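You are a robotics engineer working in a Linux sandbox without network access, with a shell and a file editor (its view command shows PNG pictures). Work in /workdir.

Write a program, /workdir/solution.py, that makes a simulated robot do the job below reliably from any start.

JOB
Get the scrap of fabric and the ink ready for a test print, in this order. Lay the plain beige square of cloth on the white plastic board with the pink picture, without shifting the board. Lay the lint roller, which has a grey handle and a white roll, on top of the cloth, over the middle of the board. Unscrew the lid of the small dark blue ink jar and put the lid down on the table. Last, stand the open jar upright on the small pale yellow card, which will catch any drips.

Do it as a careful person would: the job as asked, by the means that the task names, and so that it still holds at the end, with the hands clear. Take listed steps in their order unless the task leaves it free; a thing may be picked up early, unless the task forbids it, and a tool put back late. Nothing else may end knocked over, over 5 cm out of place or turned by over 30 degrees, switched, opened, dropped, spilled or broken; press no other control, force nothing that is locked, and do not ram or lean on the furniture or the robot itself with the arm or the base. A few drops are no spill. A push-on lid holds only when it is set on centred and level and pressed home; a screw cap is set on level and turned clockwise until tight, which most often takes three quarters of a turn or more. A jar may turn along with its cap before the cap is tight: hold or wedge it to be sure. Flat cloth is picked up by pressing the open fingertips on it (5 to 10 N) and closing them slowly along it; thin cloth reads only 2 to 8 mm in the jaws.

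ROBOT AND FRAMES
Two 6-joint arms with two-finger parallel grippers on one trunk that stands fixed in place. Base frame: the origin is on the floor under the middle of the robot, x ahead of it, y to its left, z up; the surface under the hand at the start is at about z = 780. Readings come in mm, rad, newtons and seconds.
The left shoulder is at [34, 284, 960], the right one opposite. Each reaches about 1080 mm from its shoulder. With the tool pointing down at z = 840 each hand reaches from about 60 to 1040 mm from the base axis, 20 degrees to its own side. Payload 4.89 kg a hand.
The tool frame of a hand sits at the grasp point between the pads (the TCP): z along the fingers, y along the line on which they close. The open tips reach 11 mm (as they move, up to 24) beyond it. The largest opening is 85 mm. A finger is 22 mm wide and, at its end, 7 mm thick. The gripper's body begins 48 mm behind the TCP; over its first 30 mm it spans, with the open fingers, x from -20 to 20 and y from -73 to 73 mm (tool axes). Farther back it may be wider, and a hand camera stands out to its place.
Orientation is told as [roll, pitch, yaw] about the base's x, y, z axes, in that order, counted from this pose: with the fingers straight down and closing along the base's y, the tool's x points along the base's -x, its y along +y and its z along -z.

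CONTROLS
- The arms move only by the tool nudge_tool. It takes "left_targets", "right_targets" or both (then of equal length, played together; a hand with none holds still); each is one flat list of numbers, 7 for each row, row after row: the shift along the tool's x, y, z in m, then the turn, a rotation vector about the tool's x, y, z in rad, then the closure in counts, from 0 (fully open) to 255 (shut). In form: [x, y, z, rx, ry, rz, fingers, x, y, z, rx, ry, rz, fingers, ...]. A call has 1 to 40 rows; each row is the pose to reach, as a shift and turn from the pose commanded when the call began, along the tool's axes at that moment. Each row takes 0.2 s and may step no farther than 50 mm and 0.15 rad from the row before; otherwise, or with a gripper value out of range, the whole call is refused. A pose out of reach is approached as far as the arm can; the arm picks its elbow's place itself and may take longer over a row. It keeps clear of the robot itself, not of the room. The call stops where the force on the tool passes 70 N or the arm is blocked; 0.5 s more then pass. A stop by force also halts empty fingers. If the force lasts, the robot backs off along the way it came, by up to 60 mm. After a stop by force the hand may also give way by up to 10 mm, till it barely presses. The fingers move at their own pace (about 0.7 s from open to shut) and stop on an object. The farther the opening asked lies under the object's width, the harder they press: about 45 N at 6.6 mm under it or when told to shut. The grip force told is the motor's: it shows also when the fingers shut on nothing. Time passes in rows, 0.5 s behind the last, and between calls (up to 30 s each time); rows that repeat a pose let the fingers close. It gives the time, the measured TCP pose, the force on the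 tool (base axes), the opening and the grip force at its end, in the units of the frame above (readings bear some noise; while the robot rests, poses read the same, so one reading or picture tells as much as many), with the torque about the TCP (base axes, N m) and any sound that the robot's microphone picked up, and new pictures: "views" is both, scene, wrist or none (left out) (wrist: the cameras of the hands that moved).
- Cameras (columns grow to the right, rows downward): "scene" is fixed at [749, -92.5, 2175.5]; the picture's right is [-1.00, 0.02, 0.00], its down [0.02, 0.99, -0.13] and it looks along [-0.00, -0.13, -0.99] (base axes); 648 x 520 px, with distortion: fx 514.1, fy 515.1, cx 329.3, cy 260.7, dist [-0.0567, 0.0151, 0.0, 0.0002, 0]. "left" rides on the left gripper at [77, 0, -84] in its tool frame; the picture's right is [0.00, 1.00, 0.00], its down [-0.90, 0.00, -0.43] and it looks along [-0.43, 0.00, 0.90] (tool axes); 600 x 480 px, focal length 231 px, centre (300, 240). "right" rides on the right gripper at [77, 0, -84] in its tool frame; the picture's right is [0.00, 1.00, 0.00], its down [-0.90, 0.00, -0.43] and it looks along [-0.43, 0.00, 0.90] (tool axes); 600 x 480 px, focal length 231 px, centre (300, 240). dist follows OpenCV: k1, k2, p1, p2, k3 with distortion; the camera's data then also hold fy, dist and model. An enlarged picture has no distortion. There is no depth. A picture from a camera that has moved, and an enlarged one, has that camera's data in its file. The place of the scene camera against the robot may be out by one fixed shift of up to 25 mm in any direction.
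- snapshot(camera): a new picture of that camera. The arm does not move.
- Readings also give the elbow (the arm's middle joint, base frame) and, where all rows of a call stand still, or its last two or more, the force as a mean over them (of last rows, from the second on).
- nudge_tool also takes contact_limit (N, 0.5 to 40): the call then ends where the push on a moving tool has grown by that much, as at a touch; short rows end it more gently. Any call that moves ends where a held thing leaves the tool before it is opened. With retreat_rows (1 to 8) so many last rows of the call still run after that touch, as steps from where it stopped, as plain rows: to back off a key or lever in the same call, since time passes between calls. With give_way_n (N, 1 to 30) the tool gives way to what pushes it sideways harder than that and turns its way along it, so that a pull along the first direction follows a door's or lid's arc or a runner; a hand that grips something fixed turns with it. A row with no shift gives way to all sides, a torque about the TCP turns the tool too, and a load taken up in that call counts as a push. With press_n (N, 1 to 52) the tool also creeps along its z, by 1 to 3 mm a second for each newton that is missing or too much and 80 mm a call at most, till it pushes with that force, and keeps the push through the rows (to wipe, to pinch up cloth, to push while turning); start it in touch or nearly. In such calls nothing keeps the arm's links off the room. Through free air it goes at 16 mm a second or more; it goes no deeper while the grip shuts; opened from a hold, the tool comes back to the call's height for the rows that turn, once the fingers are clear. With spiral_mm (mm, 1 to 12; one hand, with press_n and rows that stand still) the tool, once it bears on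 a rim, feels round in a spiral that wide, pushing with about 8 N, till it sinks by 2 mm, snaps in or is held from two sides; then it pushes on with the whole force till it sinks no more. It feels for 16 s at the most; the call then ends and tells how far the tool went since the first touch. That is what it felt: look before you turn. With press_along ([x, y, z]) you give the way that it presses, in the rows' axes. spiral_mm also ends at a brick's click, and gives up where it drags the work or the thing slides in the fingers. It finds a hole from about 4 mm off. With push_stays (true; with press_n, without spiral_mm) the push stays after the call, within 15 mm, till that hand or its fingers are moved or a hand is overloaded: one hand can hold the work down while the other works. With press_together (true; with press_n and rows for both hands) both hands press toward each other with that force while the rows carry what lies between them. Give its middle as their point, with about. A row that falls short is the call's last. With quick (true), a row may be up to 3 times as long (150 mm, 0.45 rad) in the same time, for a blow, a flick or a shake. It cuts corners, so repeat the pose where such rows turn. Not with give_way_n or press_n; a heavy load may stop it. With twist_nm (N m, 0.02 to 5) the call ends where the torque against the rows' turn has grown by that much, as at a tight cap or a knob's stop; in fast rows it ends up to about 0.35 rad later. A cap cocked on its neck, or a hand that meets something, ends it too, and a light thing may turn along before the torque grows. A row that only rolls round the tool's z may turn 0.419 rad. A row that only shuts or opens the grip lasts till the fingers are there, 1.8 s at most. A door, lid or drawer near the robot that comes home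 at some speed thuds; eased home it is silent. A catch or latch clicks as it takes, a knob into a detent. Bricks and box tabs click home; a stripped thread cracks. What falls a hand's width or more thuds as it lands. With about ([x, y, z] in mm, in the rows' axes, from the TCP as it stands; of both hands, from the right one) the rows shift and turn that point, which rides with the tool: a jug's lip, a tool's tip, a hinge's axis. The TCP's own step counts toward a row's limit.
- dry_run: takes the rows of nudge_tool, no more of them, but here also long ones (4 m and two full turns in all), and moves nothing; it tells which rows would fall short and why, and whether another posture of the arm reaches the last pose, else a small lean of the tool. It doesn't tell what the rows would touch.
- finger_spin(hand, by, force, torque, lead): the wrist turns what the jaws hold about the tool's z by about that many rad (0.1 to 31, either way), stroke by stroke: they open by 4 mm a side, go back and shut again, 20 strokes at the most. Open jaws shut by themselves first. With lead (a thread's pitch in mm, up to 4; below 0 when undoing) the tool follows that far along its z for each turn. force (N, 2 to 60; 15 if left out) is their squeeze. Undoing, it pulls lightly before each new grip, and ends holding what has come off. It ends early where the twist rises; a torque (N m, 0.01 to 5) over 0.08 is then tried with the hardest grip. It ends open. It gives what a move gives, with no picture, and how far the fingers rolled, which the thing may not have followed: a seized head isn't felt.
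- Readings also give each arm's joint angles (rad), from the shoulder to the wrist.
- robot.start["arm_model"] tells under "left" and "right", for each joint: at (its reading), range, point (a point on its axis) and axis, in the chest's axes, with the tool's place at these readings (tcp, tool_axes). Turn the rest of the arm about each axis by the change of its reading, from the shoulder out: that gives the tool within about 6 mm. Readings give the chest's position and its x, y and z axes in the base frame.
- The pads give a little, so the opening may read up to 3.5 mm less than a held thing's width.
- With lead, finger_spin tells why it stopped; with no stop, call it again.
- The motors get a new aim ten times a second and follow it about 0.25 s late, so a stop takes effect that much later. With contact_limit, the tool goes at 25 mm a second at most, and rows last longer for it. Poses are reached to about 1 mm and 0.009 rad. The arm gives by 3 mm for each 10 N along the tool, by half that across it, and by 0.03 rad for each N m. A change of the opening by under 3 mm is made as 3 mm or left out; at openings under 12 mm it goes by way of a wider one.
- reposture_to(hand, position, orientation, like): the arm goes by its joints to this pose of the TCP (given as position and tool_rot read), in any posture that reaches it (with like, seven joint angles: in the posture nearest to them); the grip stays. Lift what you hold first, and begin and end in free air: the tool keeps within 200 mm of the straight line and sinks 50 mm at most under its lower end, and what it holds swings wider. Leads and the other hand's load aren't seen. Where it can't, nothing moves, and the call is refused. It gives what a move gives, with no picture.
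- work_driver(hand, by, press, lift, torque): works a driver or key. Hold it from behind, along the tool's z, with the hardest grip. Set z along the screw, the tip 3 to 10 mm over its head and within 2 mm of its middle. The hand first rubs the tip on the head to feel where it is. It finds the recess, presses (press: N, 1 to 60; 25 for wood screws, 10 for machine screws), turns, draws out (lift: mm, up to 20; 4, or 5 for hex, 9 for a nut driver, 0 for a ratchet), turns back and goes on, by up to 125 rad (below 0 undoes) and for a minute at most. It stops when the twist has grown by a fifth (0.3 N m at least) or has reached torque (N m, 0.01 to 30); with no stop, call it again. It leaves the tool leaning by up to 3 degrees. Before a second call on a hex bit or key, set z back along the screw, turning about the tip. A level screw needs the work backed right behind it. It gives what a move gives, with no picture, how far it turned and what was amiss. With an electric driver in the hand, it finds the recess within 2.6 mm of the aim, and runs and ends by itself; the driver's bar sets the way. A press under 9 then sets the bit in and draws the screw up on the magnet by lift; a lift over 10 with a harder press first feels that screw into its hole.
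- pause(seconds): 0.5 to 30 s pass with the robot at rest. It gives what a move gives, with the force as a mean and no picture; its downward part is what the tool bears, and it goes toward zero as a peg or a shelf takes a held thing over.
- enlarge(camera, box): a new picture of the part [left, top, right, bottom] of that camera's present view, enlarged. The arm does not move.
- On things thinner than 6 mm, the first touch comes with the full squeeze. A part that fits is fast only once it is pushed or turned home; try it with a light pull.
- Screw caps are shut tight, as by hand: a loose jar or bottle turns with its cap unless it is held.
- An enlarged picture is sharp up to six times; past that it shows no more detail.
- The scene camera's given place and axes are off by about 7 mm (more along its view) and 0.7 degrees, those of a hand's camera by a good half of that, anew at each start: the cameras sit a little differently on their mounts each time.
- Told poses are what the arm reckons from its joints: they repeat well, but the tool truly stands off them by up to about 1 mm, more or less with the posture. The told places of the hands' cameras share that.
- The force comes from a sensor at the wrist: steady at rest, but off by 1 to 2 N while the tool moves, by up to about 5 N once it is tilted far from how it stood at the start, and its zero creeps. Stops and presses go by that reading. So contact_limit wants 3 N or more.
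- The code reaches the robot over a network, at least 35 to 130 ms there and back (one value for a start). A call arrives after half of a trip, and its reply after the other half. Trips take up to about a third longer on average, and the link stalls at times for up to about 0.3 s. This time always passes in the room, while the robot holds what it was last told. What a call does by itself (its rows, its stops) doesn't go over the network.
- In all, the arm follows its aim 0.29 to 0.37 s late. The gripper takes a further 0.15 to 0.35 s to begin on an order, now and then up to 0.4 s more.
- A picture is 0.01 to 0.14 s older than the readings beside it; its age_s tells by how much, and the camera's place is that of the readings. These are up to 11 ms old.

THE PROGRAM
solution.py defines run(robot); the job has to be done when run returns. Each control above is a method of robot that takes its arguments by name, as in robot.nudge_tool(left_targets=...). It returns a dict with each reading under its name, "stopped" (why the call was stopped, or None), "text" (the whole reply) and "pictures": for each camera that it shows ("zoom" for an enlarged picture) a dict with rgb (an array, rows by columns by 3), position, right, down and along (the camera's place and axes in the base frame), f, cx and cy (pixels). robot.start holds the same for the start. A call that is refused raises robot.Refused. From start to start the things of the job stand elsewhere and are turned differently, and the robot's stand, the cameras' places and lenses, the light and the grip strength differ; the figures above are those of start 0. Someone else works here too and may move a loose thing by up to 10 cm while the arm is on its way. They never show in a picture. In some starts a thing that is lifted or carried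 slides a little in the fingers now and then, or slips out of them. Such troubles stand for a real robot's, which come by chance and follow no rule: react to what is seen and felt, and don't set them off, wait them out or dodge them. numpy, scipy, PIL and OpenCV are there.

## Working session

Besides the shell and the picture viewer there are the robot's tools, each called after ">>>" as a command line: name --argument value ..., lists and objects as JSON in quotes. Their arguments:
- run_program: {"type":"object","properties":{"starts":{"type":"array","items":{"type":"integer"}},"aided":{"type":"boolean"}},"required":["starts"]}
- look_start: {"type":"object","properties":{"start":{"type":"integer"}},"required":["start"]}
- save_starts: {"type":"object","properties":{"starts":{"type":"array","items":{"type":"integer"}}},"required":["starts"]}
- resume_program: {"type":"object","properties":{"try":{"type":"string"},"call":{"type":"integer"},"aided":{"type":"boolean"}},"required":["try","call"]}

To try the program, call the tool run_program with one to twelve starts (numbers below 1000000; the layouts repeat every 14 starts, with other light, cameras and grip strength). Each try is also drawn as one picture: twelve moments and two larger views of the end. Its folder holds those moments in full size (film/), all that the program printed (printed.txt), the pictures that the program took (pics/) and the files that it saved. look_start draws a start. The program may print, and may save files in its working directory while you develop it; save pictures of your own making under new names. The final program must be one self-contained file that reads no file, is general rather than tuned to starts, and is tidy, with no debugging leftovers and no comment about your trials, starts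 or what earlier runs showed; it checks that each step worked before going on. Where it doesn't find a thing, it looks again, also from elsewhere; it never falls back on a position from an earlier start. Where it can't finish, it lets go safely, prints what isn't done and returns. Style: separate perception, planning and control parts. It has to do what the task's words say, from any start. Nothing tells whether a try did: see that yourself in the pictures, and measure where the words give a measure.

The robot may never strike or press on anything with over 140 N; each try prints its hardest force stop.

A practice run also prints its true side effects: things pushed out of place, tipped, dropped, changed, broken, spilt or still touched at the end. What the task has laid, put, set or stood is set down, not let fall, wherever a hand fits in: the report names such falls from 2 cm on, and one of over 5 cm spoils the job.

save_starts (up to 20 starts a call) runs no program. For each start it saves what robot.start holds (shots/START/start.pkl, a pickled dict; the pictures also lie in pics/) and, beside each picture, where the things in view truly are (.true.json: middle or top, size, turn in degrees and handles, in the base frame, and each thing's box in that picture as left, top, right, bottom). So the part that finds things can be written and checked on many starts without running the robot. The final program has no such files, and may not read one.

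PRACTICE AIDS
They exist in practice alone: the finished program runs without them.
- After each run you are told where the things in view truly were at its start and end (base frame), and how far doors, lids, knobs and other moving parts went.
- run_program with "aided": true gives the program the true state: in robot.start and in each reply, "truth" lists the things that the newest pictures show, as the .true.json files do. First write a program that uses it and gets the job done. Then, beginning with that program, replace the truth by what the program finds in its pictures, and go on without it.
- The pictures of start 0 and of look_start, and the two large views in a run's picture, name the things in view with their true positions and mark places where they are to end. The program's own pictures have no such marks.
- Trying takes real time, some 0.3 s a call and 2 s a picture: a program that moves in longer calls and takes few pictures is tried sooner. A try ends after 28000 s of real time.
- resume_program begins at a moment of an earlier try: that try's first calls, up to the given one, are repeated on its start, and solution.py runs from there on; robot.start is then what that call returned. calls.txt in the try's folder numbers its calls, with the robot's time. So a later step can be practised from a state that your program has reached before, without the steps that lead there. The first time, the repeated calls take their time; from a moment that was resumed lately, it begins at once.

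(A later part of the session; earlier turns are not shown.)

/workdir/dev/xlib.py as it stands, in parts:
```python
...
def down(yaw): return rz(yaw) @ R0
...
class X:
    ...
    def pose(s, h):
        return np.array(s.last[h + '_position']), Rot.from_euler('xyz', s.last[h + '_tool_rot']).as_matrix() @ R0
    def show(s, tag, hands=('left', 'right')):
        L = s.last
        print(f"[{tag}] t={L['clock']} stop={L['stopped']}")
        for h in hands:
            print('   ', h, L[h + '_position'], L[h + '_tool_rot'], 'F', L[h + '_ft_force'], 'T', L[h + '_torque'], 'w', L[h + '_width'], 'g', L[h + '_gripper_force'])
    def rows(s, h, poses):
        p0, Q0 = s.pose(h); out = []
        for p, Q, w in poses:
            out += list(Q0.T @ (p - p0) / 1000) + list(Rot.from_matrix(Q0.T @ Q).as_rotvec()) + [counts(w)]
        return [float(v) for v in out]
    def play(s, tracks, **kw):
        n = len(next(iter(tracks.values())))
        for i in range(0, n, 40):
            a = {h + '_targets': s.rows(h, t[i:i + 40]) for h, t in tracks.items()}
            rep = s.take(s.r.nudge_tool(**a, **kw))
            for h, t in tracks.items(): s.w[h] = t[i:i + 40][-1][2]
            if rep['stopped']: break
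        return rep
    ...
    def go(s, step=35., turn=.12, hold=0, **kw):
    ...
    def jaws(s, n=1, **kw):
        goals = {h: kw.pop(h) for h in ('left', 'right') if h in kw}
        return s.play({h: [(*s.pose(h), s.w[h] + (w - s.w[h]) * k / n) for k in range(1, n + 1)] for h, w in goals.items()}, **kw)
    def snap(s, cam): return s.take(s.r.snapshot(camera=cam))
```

>>> run_program --starts '[0]' --aided true

```text
start 0: the program ran to its end; ended at 22 s after 7 calls; force stops 0; side effects: calico square is still touched; picture: runs/002_start0/film.png
truly, at the start (base frame, mm): calico square middle [551.0, 159.0, 781.0], its own corners [[396.0, 318.0, 781.0], [394.0, 15.0, 781.0], [697.0, 6.0, 781.0], [699.0, 309.0, 781.0]], 100% lying open; plastic board middle [565.0, -284.0, 781.0], turned -77.0 degrees; lint roller middle [997.0, -229.0, 806.0], turned -167.0 degrees; ink jar middle [794.0, 4.0, 819.0], turned -90.0 degrees; side table top [854.0, -211.0, 780.0], turned -90.0 degrees; swatch card middle [835.0, 167.0, 781.0], turned 149.0 degrees; ink jar lid middle [794.0, 4.0, 854.0], turned -90.0 degrees
truly, at the end (base frame, mm): calico square middle [567.0, 159.0, 792.0], its own corners [[421.0, 317.0, 781.0], [420.0, 15.0, 781.0], [670.0, 8.0, 803.0], [670.0, 308.0, 801.0]], 86% lying open; plastic board middle [565.0, -284.0, 781.0], turned -77.0 degrees; lint roller middle [997.0, -229.0, 806.0], turned -167.0 degrees; ink jar middle [794.0, 4.0, 819.0], turned -90.0 degrees; side table top [854.0, -211.0, 780.0], turned -90.0 degrees; swatch card middle [835.0, 167.0, 781.0], turned 149.0 degrees; ink jar lid middle [794.0, 4.0, 854.0], turned -90.0 degrees; mixing cup middle [950.0, 315.0, 828.0], turned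 -90.0 degrees; ink pad middle [1000.0, 80.0, 786.0], turned -90.0 degrees; rubber stamp middle [1000.0, -45.0, 816.0], turned -90.0 degrees
in row 7 (right hand): the force on the tool changed by as much as was asked; the commanded pose now lies on the row's line, as far along as the tool got
    left [659.6, 278.8, 815.2] [-0.007, 0.005, 1.562] F [0.1, -0.4, 0.2] T [0.04, 0.02, 0.0] w 50.5 g 0.2
    right [657.2, 36.8, 803.2] [0.0, 0.005, -1.574] F [-0.3, 0.1, 1.2] T [-0.06, -0.01, 0.0] w 50.5 g 0.7
clock: 7.0
left_position: [659.6, 278.8, 815.2]
left_tool_rot: [-0.007, 0.005, 1.562]
left_ft_force: [0.1, -0.4, 0.2]
left_torque: [0.04, 0.02, 0.0]
left_width: 50.5
left_gripper_force: 0.2
left_joint
[touch] t=9.1 stop=stopped in row 7 (left hand): the force on the tool changed by as much as was asked; the commanded pose now lies on the row's line, as far along as the tool got
    left [659.7, 278.7, 802.1] [-0.005, 0.006, 1.562] F [0.1, 0.1, 1.9] T [-0.01, 0.05, 0.01] w 50.5 g 0.3
    right [657.2, 36.8, 803.4] [0.0, 0.005, -1.574] F [-0.2, 0.5, 0.4] T [-0.1, -0.02, 0.0] w 50.5 g 0.1
clock: 9.1
left_position: [659.7, 278.7, 802.1]
left_tool_rot: [-0.005, 0.006, 1.562]
left_ft_force: [0.1, 0.1, 1.9]
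left_torque: [-0.01, 0.05, 0.01]
left_width: 50.5
left_gripper_force: 0.3
left_join
[press] t=10.5 stop=None
    left [659.2, 278.7, 801.8] [-0.007, 0.003, 1.562] F [0.4, -0.2, 6.7] T [0.07, 0.04, 0.0] w 50.8 g 1.3
    right [657.4, 36.9, 802.7] [0.0, 0.005, -1.574] F [-1.6, -0.9, 7.9] T [-0.13, 0.04, 0.0] w 50.8 g 1.3
[pinch] t=19.9 stop=None
    left [659.6, 278.7, 804.7] [-0.005, -0.002, 1.565] F [-0.6, 0.1, 6.8] T [0.0, 0.09, 0.01] w 2.3 g 44.8
    right [657.6, 37.2, 805.9] [0.002, 0.005, -1.576] F [-1.6, -0.9, 8.0] T [-0.11, 0.02, 0.0] w 2.6 g 5.2
clock: 19.9
left_position: [659.6, 278.7, 804.7]
left_tool_rot: [-0.005, -0.002, 1.565]
left_ft_force: [-0.6, 0.1, 6.8]
left_mean force: [-0.71, -0.12, 7.29]
left_torque: [0.0, 0.09, 0.01]
left_width: 2.3
left_gripper_force: 44.8
left_joint angles: [0.012, 0.55, 0.0, 1.803, 2.358, 1.573, 1.578]
left
[lift] t=21.5 stop=None
    left [659.4, 279.0, 841.7] [-0.003, -0.002, 1.565] F [0.1, -0.2, -0.3] T [-0.06, 0.06, 0.0] w 2.3 g 44.9
    right [657.6, 36.8, 842.5] [0.002, 0.005, -1.576] F [-0.3, 1.4, -0.6] T [-0.13, -0.04, -0.01] w 2.6 g 5.3
{'name': 'calico square', 'centre': [567.0, 159.0, 792.0], 'corners': [[670.0, 8.0, 803.0], [670.0, 308.0, 801.0], [421.0, 317.0, 781.0], [420.0, 15.0, 781.0]], 'top_z': 836.0, 'own_corners': [[421.0, 317.0, 781.0], [420.0, 15.0, 781.0], [670.0, 8.0, 803.0], [670.0, 308.0, 801.0]], 'lies_open': 0.86}
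66.29350924491882
```

```bash
cd /workdir; ls -R runs/002_start0 | head -60; cat runs/002_start0/calls.txt | cut -c1-200; head -c 600 runs/002_start0/printed.txt
```

```text
runs/002_start0:
calls.txt
film
film.png
pics
printed.txt
solution.py

runs/002_start0/film:
00_0s.png
01_0s.png
02_4s.png
03_4s.png
04_9s.png
05_9s.png
06_20s.png
07_20s.png
08_21s.png
09_21s.png
10_22s.png
11_22s.png

runs/002_start0/pics:
000_left.json
000_left.png
000_right.json
000_right.png
000_scene.json
000_scene.png
001_left.json
001_left.png
001_right.json
001_right.png
001_scene.json
001_scene.png
007_left.json
007_left.png
007_right.json
007_right.png
007_scene.json
007_scene.png
008_left.json
008_left.png
008_right.json
008_right.png
008_scene.json
008_scene.png
1 3.6 s nudge_tool
2 5.0 s nudge_tool
3 7.0 s nudge_tool
4 9.1 s nudge_tool
5 10.5 s nudge_tool
6 19.9 s nudge_tool
7 21.5 s nudge_tool
<class 'list'> [{'name': 'calico square', 'centre': [551.0, 159.0, 781.0], 'corners': [[697.0, 6.0, 781.0], [699.0, 309.0, 781.0], [396.0, 318.0, 781.0], [394.0, 15.0, 781.0]], 'top_z': 782.0, 'own_corners': [[396.0, 318.0, 781.0], [394.0, 15.0, 781.0], [697.0, 6.0, 781.0], [699.0, 309.0, 781.0]], 'lies_open': 1.0
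[above] t=3.6 stop=None
    left [658.6, 279.3, 899.9] [0.004, -0.004, 1.564] F [-0.1, 0.0, 0.8] T [0.0, -0.03, 0.01] w 50.5 g 0.0
    right [656.8, 36.2, 900.2] [0.002, -0.004, -1.574] F [0.4, -0.2, -0.2] T [0.0, 0.05, -0.02] w 50.5 g 0.0
clock: 3.6
left_position: [658.6, 279.3, 899
```

View /workdir/runs/002_start0/film.png

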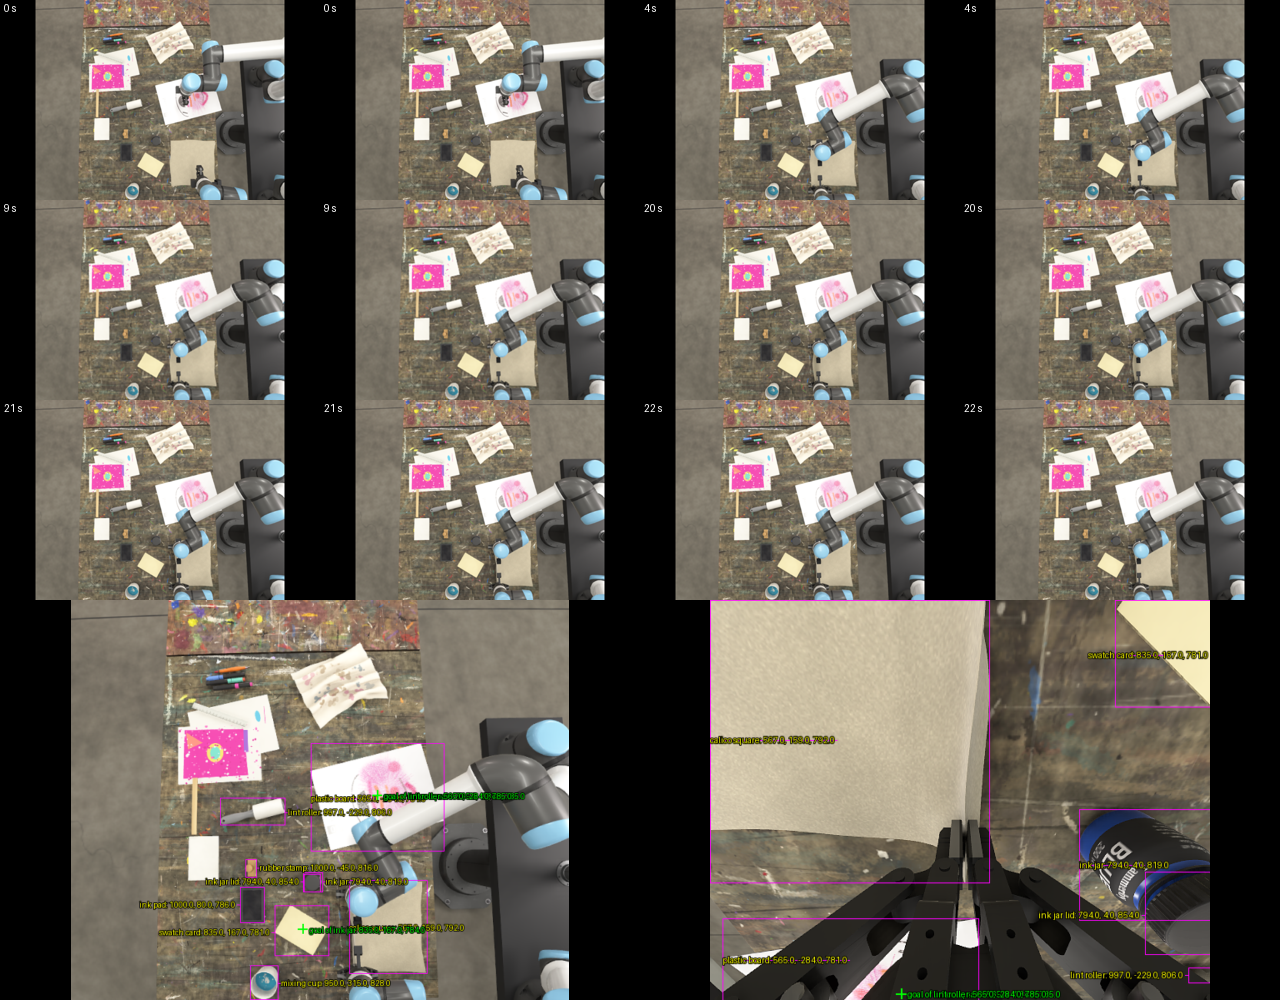

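```bash
cd /workdir; cat > dev/mont.py <<'EOF'
import sys
from PIL import Image
out, cols, scale = sys.argv[1], int(sys.argv[2]), float(sys.argv[3])
ims=[Image.open(p).convert('RGB') for p in sys.argv[4:]]
w=int(max(i.width for i in ims)*scale); h=int(max(i.height for i in ims)*scale)
W=Image.new('RGB',(w*cols,h*((len(ims)+cols-1)//cols)))
for k,im in enumerate(ims): W.paste(im.resize((int(im.width*scale),int(im.height*scale)),Image.LANCZOS),(w*(k%cols),h*(k//cols)))
W.save(out)
EOF
P=runs/002_start0/pics; python3 dev/mont.py tmp/m.png 3 0.8 $P/001_left.png $P/007_left.png $P/008_left.png $P/001_right.png $P/007_right.png $P/008_right.png
```

```text
(no output)
```

View /workdir/tmp/m.png

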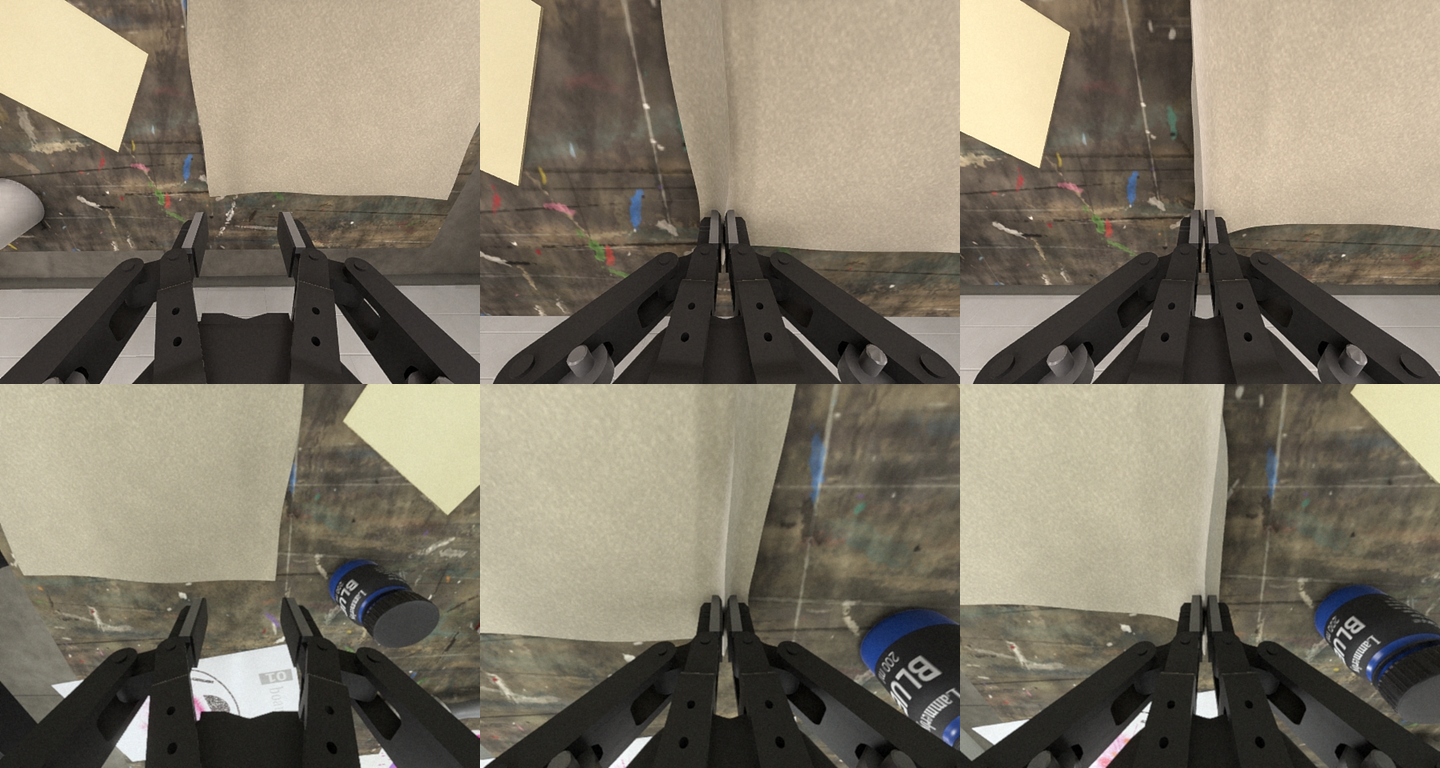

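```bash
cd /workdir/dev && cat > e2.py <<'EOF'
def run(robot):
    x = X(robot); H = ('left', 'right')
    x.w = {h: 0 for h in H}
    x.snap('scene')
    def cl(tag):
        t = x.truth['calico square']; print(tag, t['centre'], t['own_corners'], t['top_z'], t['lies_open'], x.truth['plastic board']['centre'], x.truth['plastic board']['yaw'])
    cl('start')
    mid = (x.pose('left')[0] + x.pose('right')[0]) / 2; d = x.pose('left')[0] - x.pose('right')[0]
    span = np.linalg.norm(d[:2]); a0 = np.arctan2(d[1], d[0]) - np.pi / 2
    def tracks(path):
        tr = {'left': [], 'right': []}
        for m, a, w in path:
            u = np.array([-np.sin(a), np.cos(a), 0])
            tr['left'].append((m + u * span / 2, down(a + np.pi / 2), w)); tr['right'].append((m - u * span / 2, down(a - np.pi / 2), w))
        return tr
    def seg(m0, a0, m1, a1, n, w=0):
        return [(m0 + (m1 - m0) * s, a0 + (a1 - a0) * s, w) for s in (1 - np.cos(np.pi * np.arange(1, n + 1) / n)) / 2]
    n0 = np.array([np.cos(a0), np.sin(a0), 0])
    m1 = mid - 120 * n0; m1[2] = 1070
    x.play(tracks(seg(mid, a0, m1, a0, 14)), views='scene'); x.show('up'); cl('up')
    a1 = np.radians(13); n1 = np.array([np.cos(a1), np.sin(a1), 0]); B = np.array([565, -284, 782.])
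    m2 = B - n1 * 150; m2[2] = 1070
    x.play(tracks(seg(m1, a0, m2, a1, 24)), views='both'); x.show('over'); cl('over')
    path = []
    for k in range(1, 21):
        s = k / 20
        m = B - n1 * 150 + n1 * 240 * s; m[2] = 1070 - (1070 - 812) * s
        path.append((m, a1, 0))
    x.play(tracks(path[:7]), views='scene'); x.show('lay1'); cl('lay1')
    x.play(tracks(path[7:14]), views='scene'); x.show('lay2'); cl('lay2')
    x.play(tracks(path[14:]), views='both'); x.show('lay3'); cl('lay3')
    x.jaws(n=4, left=60, right=60, views='both'); x.show('open'); cl('open')
    x.go(**{h: (x.pose(h)[0] + [0, 0, 150], None, 85) for h in H}, step=20, views='both'); cl('away')
EOF
cat xlib.py e2.py > ../solution.py
```

```text
(no output)
```

>>> resume_program --try "runs/002_start0" --call 7 --aided true

```text
start 0: the program ran to its end; ended at 44 s after 8 calls; force stops 0; side effects: none; picture: runs/003_start0/film.png
truly, at the start (base frame, mm): calico square middle [551.0, 159.0, 781.0], its own corners [[396.0, 318.0, 781.0], [394.0, 15.0, 781.0], [697.0, 6.0, 781.0], [699.0, 309.0, 781.0]], 100% lying open; plastic board middle [565.0, -284.0, 781.0], turned -77.0 degrees; lint roller middle [997.0, -229.0, 806.0], turned -167.0 degrees; ink jar middle [794.0, 4.0, 819.0], turned -90.0 degrees; side table top [854.0, -211.0, 780.0], turned -90.0 degrees; swatch card middle [835.0, 167.0, 781.0], turned 149.0 degrees; ink jar lid middle [794.0, 4.0, 854.0], turned -90.0 degrees
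truly, at the end (base frame, mm): calico square middle [565.0, -283.0, 784.0], its own corners [[388.0, -161.0, 781.0], [453.0, -456.0, 782.0], [722.0, -391.0, 782.0], [647.0, -145.0, 782.0]], 89% lying open; plastic board middle [565.0, -284.0, 781.0], turned -77.0 degrees; lint roller middle [997.0, -229.0, 806.0], turned -167.0 degrees; ink jar middle [794.0, 4.0, 819.0], turned -90.0 degrees; side table top [854.0, -211.0, 780.0], turned -90.0 degrees; swatch card middle [835.0, 167.0, 781.0], turned 149.0 degrees; ink jar lid middle [794.0, 4.0, 854.0], turned -90.0 degrees; stained rag middle [686.0, -697.0, 788.0], its own corners [[508.0, -638.0, 781.0], [603.0, -858.0, 781.0], [863.0, -740.0, 781.0], [757.0, -529.0, 782.0]], 71% lying open; rubber stamp middle [1000.0, -45.0, 816.0], turned -90.0 degrees
 0.02, -0.01] w 2.3 g 44.5
    right [537.7, 37.4, 1070.0] [-0.005, 0.0, -1.575] F [0.5, 1.8, -0.4] T [-0.06, 0.06, -0.01] w 2.6 g 4.7
up [536.0, 160.0, 947.0] [[522.0, 318.0, 799.0], [533.0, 16.0, 799.0], [549.0, 9.0, 1030.0], [549.0, 310.0, 1029.0]] 1064.0 0.11 [565.0, -284.0, 781.0] -77.0
[over] t=30.9 stop=None
    left [390.7, -199.4, 1066.9] [-0.006, -0.007, 1.793] F [0.4, -0.4, -0.2] T [-0.09, 0.04, -0.04] w 2.3 g 44.7
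    right [446.2, -436.4, 1069.5] [-0.002, 0.002, -1.349] F [-0.3, 1.3, -0.1] T [-0.08, -0.01, 0.0] w 2.6 g 5.1
over [419.0, -318.0, 946.0] [[385.0, -164.0, 796.0], [455.0, -458.0, 798.0], [460.0, -463.0, 1027.0], [393.0, -169.0, 1026.0]] 1063.0 0.08 [565.0, -284.0, 781.0] -77.0
[lay1] t=33.1 stop=None
    left [473.7, -180.0, 979.1] [-0.003, 0.003, 1.8] F [-0.2, -0.4, 0.5] T [0.0, -0.05, -0.04] w 2.3 g 45.1
    right [528.6, -416.2, 980.4] [0.005, 0.0, -1.34] F [-0.2, 0.7, 0.3] T [-0.08, -0.04, 0.0] w 2.6 g 4.8
lay1 [492.0, -300.0, 866.0] [[390.0, -161.0, 781.0], [454.0, -456.0, 782.0], [540.0, -443.0, 937.0], [476.0, -150.0, 939.0]] 974.0 0.31 [565.0, -284.0, 781.0] -77.0
[lay2] t=35.3 stop=None
    left [555.1, -162.2, 889.7] [0.005, 0.002, 1.797] F [-0.3, -0.2, 0.2] T [-0.05, -0.06, -0.03] w 2.3 g 44.8
    right [609.5, -398.9, 889.2] [-0.002, 0.001, -1.34] F [0.3, 0.3, -0.2] T [0.02, 0.05, 0.01] w 2.6 g 4.8
lay2 [542.0, -288.0, 811.0] [[390.0, -161.0, 781.0], [455.0, -455.0, 782.0], [622.0, -425.0, 846.0], [558.0, -132.0, 849.0]] 884.0 0.6 [565.0, -284.0, 781.0] -77.0
[lay3] t=37.3 stop=None
    left [624.9, -144.9, 812.8] [0.006, 0.005, 1.8] F [-0.1, -1.3, 3.2] T [-0.12, -0.06, 0.0] w 2.3 g 45.2
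    right [680.1, -381.7, 812.4] [-0.002, 0.003, -1.349] F [-0.3, 1.6, 0.9] T [-0.02, 0.03, 0.02] w 2.6 g 5.0
lay3 [564.0, -283.0, 785.0] [[390.0, -161.0, 781.0], [455.0, -456.0, 783.0], [704.0, -402.0, 783.0], [645.0, -133.0, 783.0]] 810.0 0.85 [565.0, -284.0, 781.0] -77.0
[open] t=41.2 stop=None
    left [625.3, -145.0, 811.8] [0.004, -0.004, 1.799] F [0.0, -0.3, 0.7] T [0.04, -0.01, 0.02] w 60.4 g 0.0
    right [680.0, -381.9, 812.3] [-0.003, -0.005, -1.349] F [0.1, -0.2, 0.5] T [0.02, 0.02, 0.02] w 60.1 g 0.1
open [563.0, -284.0, 785.0] [[388.0, -161.0, 781.0], [453.0, -456.0, 782.0], [722.0, -391.0, 782.0], [641.0, -144.0, 789.0]] 810.0 0.86 [565.0, -284.0, 781.0] -77.0
away [565.0, -283.0, 784.0] [[388.0, -161.0, 781.0], [453.0, -456.0, 782.0], [722.0, -391.0, 782.0], [647.0, -145.0, 782.0]] 809.0 0.89 [565.0, -284.0, 781.0] -77.0
```

```bash
cd /workdir; P=runs/003_start0/pics; ls $P | grep png | paste -sd' '; python3 dev/mont.py tmp/m.png 3 0.8 $(ls $P/*_left.png | tail -3) $(ls $P/*_right.png | tail -2) $(ls $P/*_scene.png | tail -1)
```

```text
010_left.png 010_right.png 010_scene.png 011_scene.png 012_scene.png 013_left.png 013_right.png 013_scene.png 014_scene.png 015_scene.png 016_left.png 016_right.png 016_scene.png 017_left.png 017_right.png 017_scene.png 018_left.png 018_right.png 018_scene.png
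```

View /workdir/tmp/m.png

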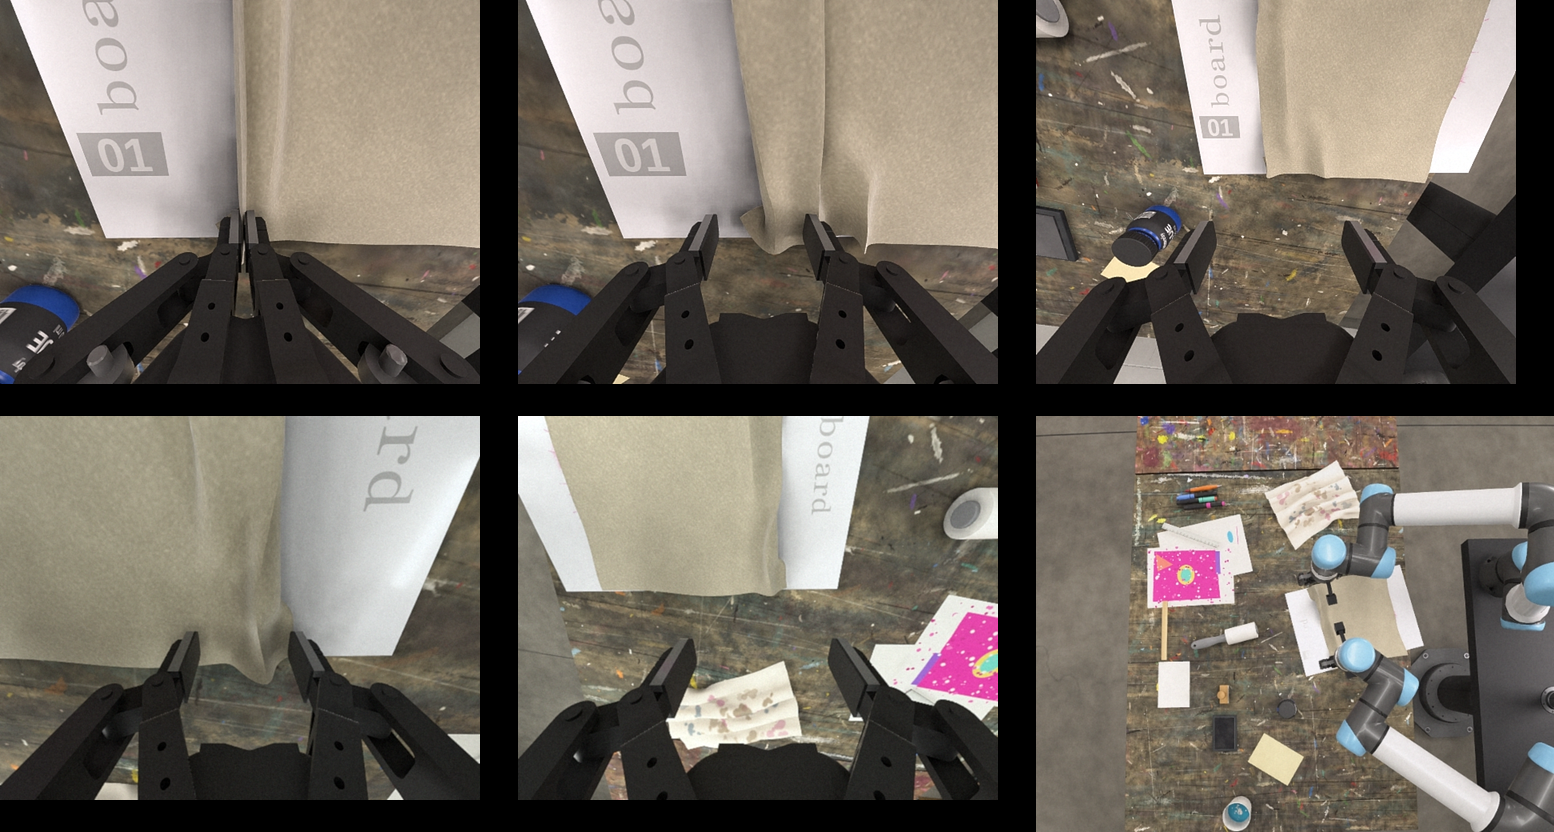

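```bash
cd /workdir/dev && cat ../runs/003_start0/calls.txt | paste -sd'|' && cat > e3.py <<'EOF'
def run(robot):
    x = X(robot); H = ('left', 'right')
    x.w = {h: 0 for h in H}
    a1 = np.radians(13); n1 = np.array([np.cos(a1), np.sin(a1), 0]); B = np.array([565, -284, 0.]); u = np.array([-n1[1], n1[0], 0])
    def cl(tag):
        t = x.truth['calico square']; print(tag, [[round((np.array(c) - B) @ n1), round((np.array(c) - B) @ u), c[2]] for c in t['own_corners']], t['top_z'], t['lies_open'], x.truth['plastic board']['centre'], x.truth['plastic board']['yaw'])
    span = 242.5
    def tracks(path):
        tr = {'left': [], 'right': []}
        for s, z, w in path:
            m = B + s * n1 + [0, 0, z]
            tr['left'].append((m + u * span / 2, down(a1 + np.pi / 2), w)); tr['right'].append((m - u * span / 2, down(a1 - np.pi / 2), w))
        return tr
    def seg(a, b, n): return [np.array(a) + (np.array(b) - a) * k / n for k in range(1, n + 1)]
    x.play(tracks(seg([18, 889, 0], [104, 835, 0], 7) + seg([104, 835, 0], [98, 812, 0], 5)), views='wrist'); x.show('lay'); cl('lay')
    x.play(tracks(seg([98, 812, 0], [98, 807, 0], 2) + seg([98, 807, 0], [123, 805, 50], 8)), views='wrist'); x.show('open'); cl('open')
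    x.go(**{h: (x.pose(h)[0] + [0, 0, 150], None, 50) for h in H}, step=20, views='wrist'); cl('away')
EOF
cat xlib.py e3.py > ../solution.py
```

```text
1 3.6 s nudge_tool|2 5.0 s nudge_tool|3 7.0 s nudge_tool|4 9.1 s nudge_tool|5 10.5 s nudge_tool|6 19.9 s nudge_tool|7 21.5 s nudge_tool|8 21.6 s snapshot|9 25.3 s nudge_tool|10 30.9 s nudge_tool|11 33.1 s nudge_tool|12 35.3 s nudge_tool|13 37.3 s nudge_tool|14 41.2 s nudge_tool|15 43.6 s nudge_tool
```

>>> resume_program --try "runs/003_start0" --call 12 --aided true

```text
start 0: the program ran to its end; ended at 44 s after 3 calls; force stops 0; side effects: none; picture: runs/004_start0/film.png
truly, at the start (base frame, mm): calico square middle [551.0, 159.0, 781.0], its own corners [[396.0, 318.0, 781.0], [394.0, 15.0, 781.0], [697.0, 6.0, 781.0], [699.0, 309.0, 781.0]], 100% lying open; plastic board middle [565.0, -284.0, 781.0], turned -77.0 degrees; lint roller middle [997.0, -229.0, 806.0], turned -167.0 degrees; ink jar middle [794.0, 4.0, 819.0], turned -90.0 degrees; side table top [854.0, -211.0, 780.0], turned -90.0 degrees; swatch card middle [835.0, 167.0, 781.0], turned 149.0 degrees; ink jar lid middle [794.0, 4.0, 854.0], turned -90.0 degrees
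truly, at the end (base frame, mm): calico square middle [578.0, -281.0, 783.0], its own corners [[393.0, -162.0, 782.0], [459.0, -456.0, 782.0], [755.0, -393.0, 782.0], [681.0, -103.0, 782.0]], 100% lying open; plastic board middle [565.0, -284.0, 781.0], turned -77.0 degrees; lint roller middle [997.0, -229.0, 806.0], turned -167.0 degrees; ink jar middle [794.0, 4.0, 819.0], turned -90.0 degrees; side table top [854.0, -211.0, 780.0], turned -90.0 degrees; swatch card middle [835.0, 167.0, 781.0], turned 149.0 degrees; ink jar lid middle [794.0, 4.0, 854.0], turned -90.0 degrees; stained rag middle [686.0, -697.0, 788.0], its own corners [[508.0, -638.0, 781.0], [603.0, -858.0, 781.0], [863.0, -740.0, 781.0], [757.0, -529.0, 782.0]], 71% lying open; rubber stamp middle [1000.0, -45.0, 816.0], turned -90.0 degrees; paper sheet middle [1072.0, -531.0, 780.0], its own corners [[904.0, -459.0, 780.0], [948.0, -664.0, 780.0], [1239.0, -602.0, 780.0], [1195.0, -397.0, 780.0]], 100% lying open; ink pad middle [1000.0, 80.0, 786.0], turned -90.0 degrees; test print middle [1120.0, -448.0, 781.0], its own corners [[968.0, -349.0, 780.0], [975.0, -558.0, 781.0], [1272.0, -548.0, 780.0], [1264.0, -338.0, 780.0]], 100% lying open
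[lay] t=38.6 stop=None
    left [633.0, -143.9, 811.8] [-0.002, 0.002, 1.796] F [0.3, -0.1, 0.6] T [-0.04, 0.02, -0.03] w 2.3 g 44.8
    right [687.7, -380.4, 812.8] [0.004, -0.005, -1.346] F [0.3, 0.6, 0.4] T [-0.05, 0.03, 0.0] w 2.6 g 5.3
lay [[-139, 158, 781.0], [-140, -144, 782.0], [116, -150, 782.0], [117, 151, 782.0]] 806.0 0.9 [565.0, -284.0, 781.0] -77.0
[open] t=41.4 stop=None
    left [657.3, -137.3, 804.7] [0.003, -0.005, 1.801] F [-0.4, 0.2, 0.3] T [-0.04, -0.05, 0.0] w 50.2 g 0.0
    right [711.9, -374.8, 804.8] [-0.002, 0.0, -1.347] F [-0.1, 0.2, 1.2] T [-0.08, 0.04, 0.0] w 50.5 g 0.3
open [[-140, 158, 782.0], [-142, -144, 782.0], [160, -150, 783.0], [154, 150, 782.0]] 793.0 1.0 [565.0, -284.0, 781.0] -77.0
away [[-140, 158, 782.0], [-142, -144, 782.0], [161, -149, 782.0], [154, 150, 782.0]] 793.0 1.0 [565.0, -284.0, 781.0] -77.0
```

```bash
cd /workdir; P=$(ls -d runs/* | tail -1)/pics; python3 dev/mont.py tmp/m.png 3 0.7 $(ls $P/*_left.png | tail -3) $(ls $P/*_right.png | tail -3)
```

```text
(no output)
```

View /workdir/tmp/m.png

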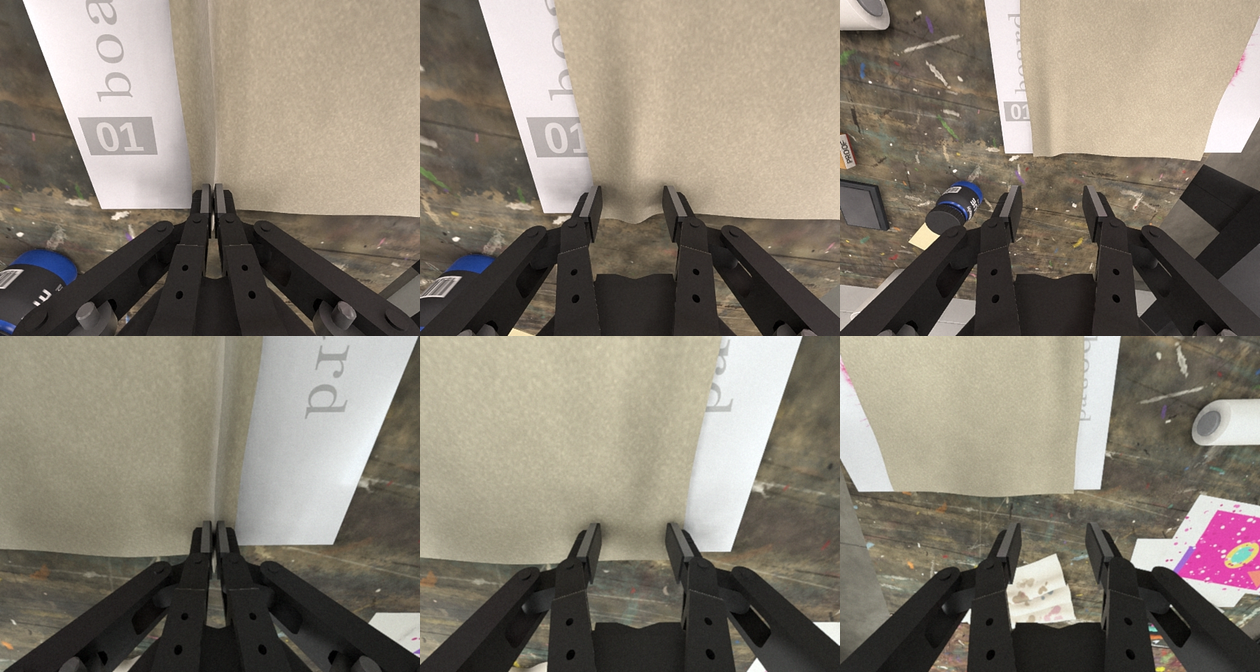

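```bash
cd /workdir/dev && cat ../runs/004_start0/calls.txt | tail -1 && cat >> xlib.py <<'EOF'
def side(az, tilt):
    z = np.array([np.cos(az) * np.cos(tilt), np.sin(az) * np.cos(tilt), -np.sin(tilt)])
    xx = np.array([np.cos(az) * np.sin(tilt), np.sin(az) * np.sin(tilt), np.cos(tilt)])
    return np.column_stack([xx, np.cross(z, xx), z])
EOF
cat > e4.py <<'EOF'
def run(robot):
    x = X(robot); r = np.radians
    x.w = {'left': 50, 'right': 50}
    def jar(tag):
        for n in ('ink jar', 'ink jar lid'):
            t = x.truth[n]; print('  ', tag, n, t['centre'], t['yaw'], t['tilt'], t['foot_top_z'])
    x.go(left=([560, 380, 1000], down(r(80)), 85), right=([794, 4, 930], down(0), 85), views='wrist'); x.show('above'); jar('')
    x.go(right=([794, 4, 830], down(0), 85), step=20)
    x.jaws(right=0); x.show('grip', ['right'])
    x.go(right=([794, 4, 845], None, 0), step=8, hold=2, views='wrist'); x.show('lift', ['right']); jar('')
    x.go(right=([560, 130, 845], None, 0), step=20); x.show('carry', ['right'])
    x.go(right=([560, 130, 825], None, 0), step=2, contact_limit=5); x.show('down', ['right'])
    x.jaws(right=85)
    x.go(right=([560, 130, 930], down(r(90)), 85), views='wrist'); jar('placed')
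    Q = side(r(-100), r(15)); J = np.array([560, 130, 815.])
    x.go(left=(J - 100 * Q[:, 2] + [0, 0, 60], Q, 85)); x.show('pre', ['left']); print(x.last['left_joint angles'])
    x.go(left=(J - 100 * Q[:, 2], Q, 85), views='both'); x.show('pre', ['left'])
    x.go(left=(J - 6 * Q[:, 2], Q, 85), step=10, contact_limit=8); x.show('at', ['left'])
    x.jaws(left=0, views='both'); x.show('hold', ['left']); jar('held')
    for yaw in (90, 60, 30, 0, -30):
        print(yaw, robot.dry_run(right_targets=x.rows('right', [(np.array([560, 130, 930.]), down(r(yaw)), 70), (np.array([560, 130, 866.]), down(r(yaw)), 70)]))['text'][:300])
    print(robot.dry_run(right_targets=x.rows('right', [(np.array([560, 130, 866.]), down(r(yaw)), 70) for yaw in range(90, 280, 10)]))['text'][:1000])
EOF
cat xlib.py e4.py > ../solution.py
```

```text
15 43.8 s nudge_tool
```

>>> resume_program --try "runs/004_start0" --call 15 --aided true

```text
start 0: the program ran to its end; ended at 77 s after 18 calls; force stops 0; side effects: ink blue is still touched; picture: runs/005_start0/film.png
truly, at the start (base frame, mm): calico square middle [551.0, 159.0, 781.0], its own corners [[396.0, 318.0, 781.0], [394.0, 15.0, 781.0], [697.0, 6.0, 781.0], [699.0, 309.0, 781.0]], 100% lying open; plastic board middle [565.0, -284.0, 781.0], turned -77.0 degrees; lint roller middle [997.0, -229.0, 806.0], turned -167.0 degrees; ink jar middle [794.0, 4.0, 819.0], turned -90.0 degrees; side table top [854.0, -211.0, 780.0], turned -90.0 degrees; swatch card middle [835.0, 167.0, 781.0], turned 149.0 degrees; ink jar lid middle [794.0, 4.0, 854.0], turned -90.0 degrees
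truly, at the end (base frame, mm): calico square middle [578.0, -281.0, 783.0], its own corners [[393.0, -162.0, 782.0], [459.0, -456.0, 782.0], [755.0, -393.0, 782.0], [681.0, -103.0, 782.0]], 100% lying open; plastic board middle [565.0, -284.0, 781.0], turned -77.0 degrees; lint roller middle [997.0, -229.0, 806.0], turned -167.0 degrees; ink jar middle [561.0, 129.0, 819.0], turned -89.0 degrees; side table top [854.0, -211.0, 780.0], turned -90.0 degrees; swatch card middle [835.0, 167.0, 781.0], turned 149.0 degrees; ink jar lid middle [561.0, 129.0, 854.0], turned -89.0 degrees; mixing cup middle [950.0, 315.0, 828.0], turned -90.0 degrees; ink pad middle [1000.0, 80.0, 786.0], turned -90.0 degrees
[above] t=47.9 stop=None
    left [559.3, 379.9, 999.9] [-0.005, 0.002, 1.398] F [0.0, -0.2, 0.2] T [0.04, -0.02, 0.0] w 84.8 g 0.1
    right [793.6, 4.3, 930.4] [-0.004, 0.003, -0.001] F [0.3, 0.4, -0.4] T [-0.07, 0.02, 0.0] w 85.1 g 0.0
    ink jar [794.0, 4.0, 819.0] -90.0 0 [780.0, 858.0]
    ink jar lid [794.0, 4.0, 854.0] -90.0 0 [847.0, 861.0]
[grip] t=52.2 stop=None
    right [793.6, 4.6, 830.3] [0.005, -0.003, 0.002] F [0.2, 0.3, 0.0] T [-0.05, 0.02, 0.02] w 61.7 g 44.8
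[lift] t=53.8 stop=None
    right [794.6, 4.4, 844.7] [0.005, -0.003, 0.002] F [0.7, 0.2, -2.1] T [-0.05, 0.11, 0.0] w 61.7 g 44.6
    ink jar [795.0, 5.0, 833.0] -90.0 0 [794.0, 872.0]
    ink jar lid [795.0, 5.0, 869.0] -90.0 0 [862.0, 876.0]
[carry] t=57.4 stop=None
    right [559.9, 129.3, 845.1] [0.005, -0.003, 0.002] F [0.0, 0.0, -2.0] T [-0.01, 0.0, 0.0] w 61.7 g 44.5
[down] t=60.4 stop=stopped in row 11 (right hand): the force on the tool changed by as much as was asked; the commanded pose now lies on the row's line, as far along as the tool got
    right [560.2, 129.5, 830.5] [0.005, -0.003, 0.002] F [0.4, -0.2, -1.8] T [0.01, 0.06, 0.02] w 61.7 g 44.9
   placed ink jar [560.0, 130.0, 819.0] -90.0 0 [780.0, 858.0]
   placed ink jar lid [560.0, 130.0, 854.0] -90.0 0 [847.0, 861.0]
[pre] t=68.4 stop=None
    left [577.3, 225.5, 900.6] [0.007, 1.304, 1.407] F [1.4, 1.0, 0.6] T [0.03, 0.06, -0.15] w 84.8 g 0.1
[-0.305, 0.525, 0.0, 1.831, 1.321, 0.541, 0.473]
[pre] t=69.6 stop=None
    left [576.3, 224.6, 840.9] [0.0, 1.316, 1.389] F [1.7, 0.2, 0.8] T [0.13, 0.06, -0.21] w 84.8 g 0.1
[at] t=74.1 stop=None
    left [561.1, 135.4, 816.7] [0.003, 1.305, 1.398] F [1.8, 0.9, 0.7] T [0.05, 0.08, -0.22] w 84.8 g 0.0
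[hold] t=76.4 stop=None
    left [561.0, 135.5, 816.7] [0.002, 1.305, 1.398] F [2.0, 0.9, 0.8] T [0.05, 0.06, -0.2] w 60.4 g 44.7
   held ink jar [561.0, 129.0, 819.0] -89.0 0 [780.0, 858.0]
   held ink jar lid [561.0, 129.0, 854.0] -89.0 0 [847.0, 861.0]
90 every row is in reach
60 every row is in reach
30 every row is in reach
0 every row is in reach
-30 every row is in reach
right hand would fall short: row 14, 15, 16, 17, 18, 19 (row 14: joint 6 at its end (1 is at the shoulder); short by 2.0 mm and 0.122 rad; another posture of the arm reaches the last pose)
```

```bash
cd /workdir; D=$(ls -d runs/* | tail -1); cat $D/printed.txt | cut -c1-400 | head -40; P=$D/pics; python3 dev/mont.py tmp/m.png 3 0.8 $(ls $P/*_left.png | tail -2) $(ls $P/*_scene.png | tail -1) $(ls $P/*_right.png | tail -3)
```

```text
[above] t=47.9 stop=None
    left [559.3, 379.9, 999.9] [-0.005, 0.002, 1.398] F [0.0, -0.2, 0.2] T [0.04, -0.02, 0.0] w 84.8 g 0.1
    right [793.6, 4.3, 930.4] [-0.004, 0.003, -0.001] F [0.3, 0.4, -0.4] T [-0.07, 0.02, 0.0] w 85.1 g 0.0
    ink jar [794.0, 4.0, 819.0] -90.0 0 [780.0, 858.0]
    ink jar lid [794.0, 4.0, 854.0] -90.0 0 [847.0, 861.0]
[grip] t=52.2 stop=None
    right [793.6, 4.6, 830.3] [0.005, -0.003, 0.002] F [0.2, 0.3, 0.0] T [-0.05, 0.02, 0.02] w 61.7 g 44.8
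[lift] t=53.8 stop=None
    right [794.6, 4.4, 844.7] [0.005, -0.003, 0.002] F [0.7, 0.2, -2.1] T [-0.05, 0.11, 0.0] w 61.7 g 44.6
    ink jar [795.0, 5.0, 833.0] -90.0 0 [794.0, 872.0]
    ink jar lid [795.0, 5.0, 869.0] -90.0 0 [862.0, 876.0]
[carry] t=57.4 stop=None
    right [559.9, 129.3, 845.1] [0.005, -0.003, 0.002] F [0.0, 0.0, -2.0] T [-0.01, 0.0, 0.0] w 61.7 g 44.5
[down] t=60.4 stop=stopped in row 11 (right hand): the force on the tool changed by as much as was asked; the commanded pose now lies on the row's line, as far along as the tool got
    right [560.2, 129.5, 830.5] [0.005, -0.003, 0.002] F [0.4, -0.2, -1.8] T [0.01, 0.06, 0.02] w 61.7 g 44.9
   placed ink jar [560.0, 130.0, 819.0] -90.0 0 [780.0, 858.0]
   placed ink jar lid [560.0, 130.0, 854.0] -90.0 0 [847.0, 861.0]
[pre] t=68.4 stop=None
    left [577.3, 225.5, 900.6] [0.007, 1.304, 1.407] F [1.4, 1.0, 0.6] T [0.03, 0.06, -0.15] w 84.8 g 0.1
[-0.305, 0.525, 0.0, 1.831, 1.321, 0.541, 0.473]
[pre] t=69.6 stop=None
    left [576.3, 224.6, 840.9] [0.0, 1.316, 1.389] F [1.7, 0.2, 0.8] T [0.13, 0.06, -0.21] w 84.8 g 0.1
[at] t=74.1 stop=None
    left [561.1, 135.4, 816.7] [0.003, 1.305, 1.398] F [1.8, 0.9, 0.7] T [0.05, 0.08, -0.22] w 84.8 g 0.0
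[hold] t=76.4 stop=None
    left [561.0, 135.5, 816.7] [0.002, 1.305, 1.398] F [2.0, 0.9, 0.8] T [0.05, 0.06, -0.2] w 60.4 g 44.7
   held ink jar [561.0, 129.0, 819.0] -89.0 0 [780.0, 858.0]
   held ink jar lid [561.0, 129.0, 854.0] -89.0 0 [847.0, 861.0]
90 every row is in reach
60 every row is in reach
30 every row is in reach
0 every row is in reach
-30 every row is in reach
right hand would fall short: row 14, 15, 16, 17, 18, 19 (row 14: joint 6 at its end (1 is at the shoulder); short by 2.0 mm and 0.122 rad; another posture of the arm reaches the last pose)
```

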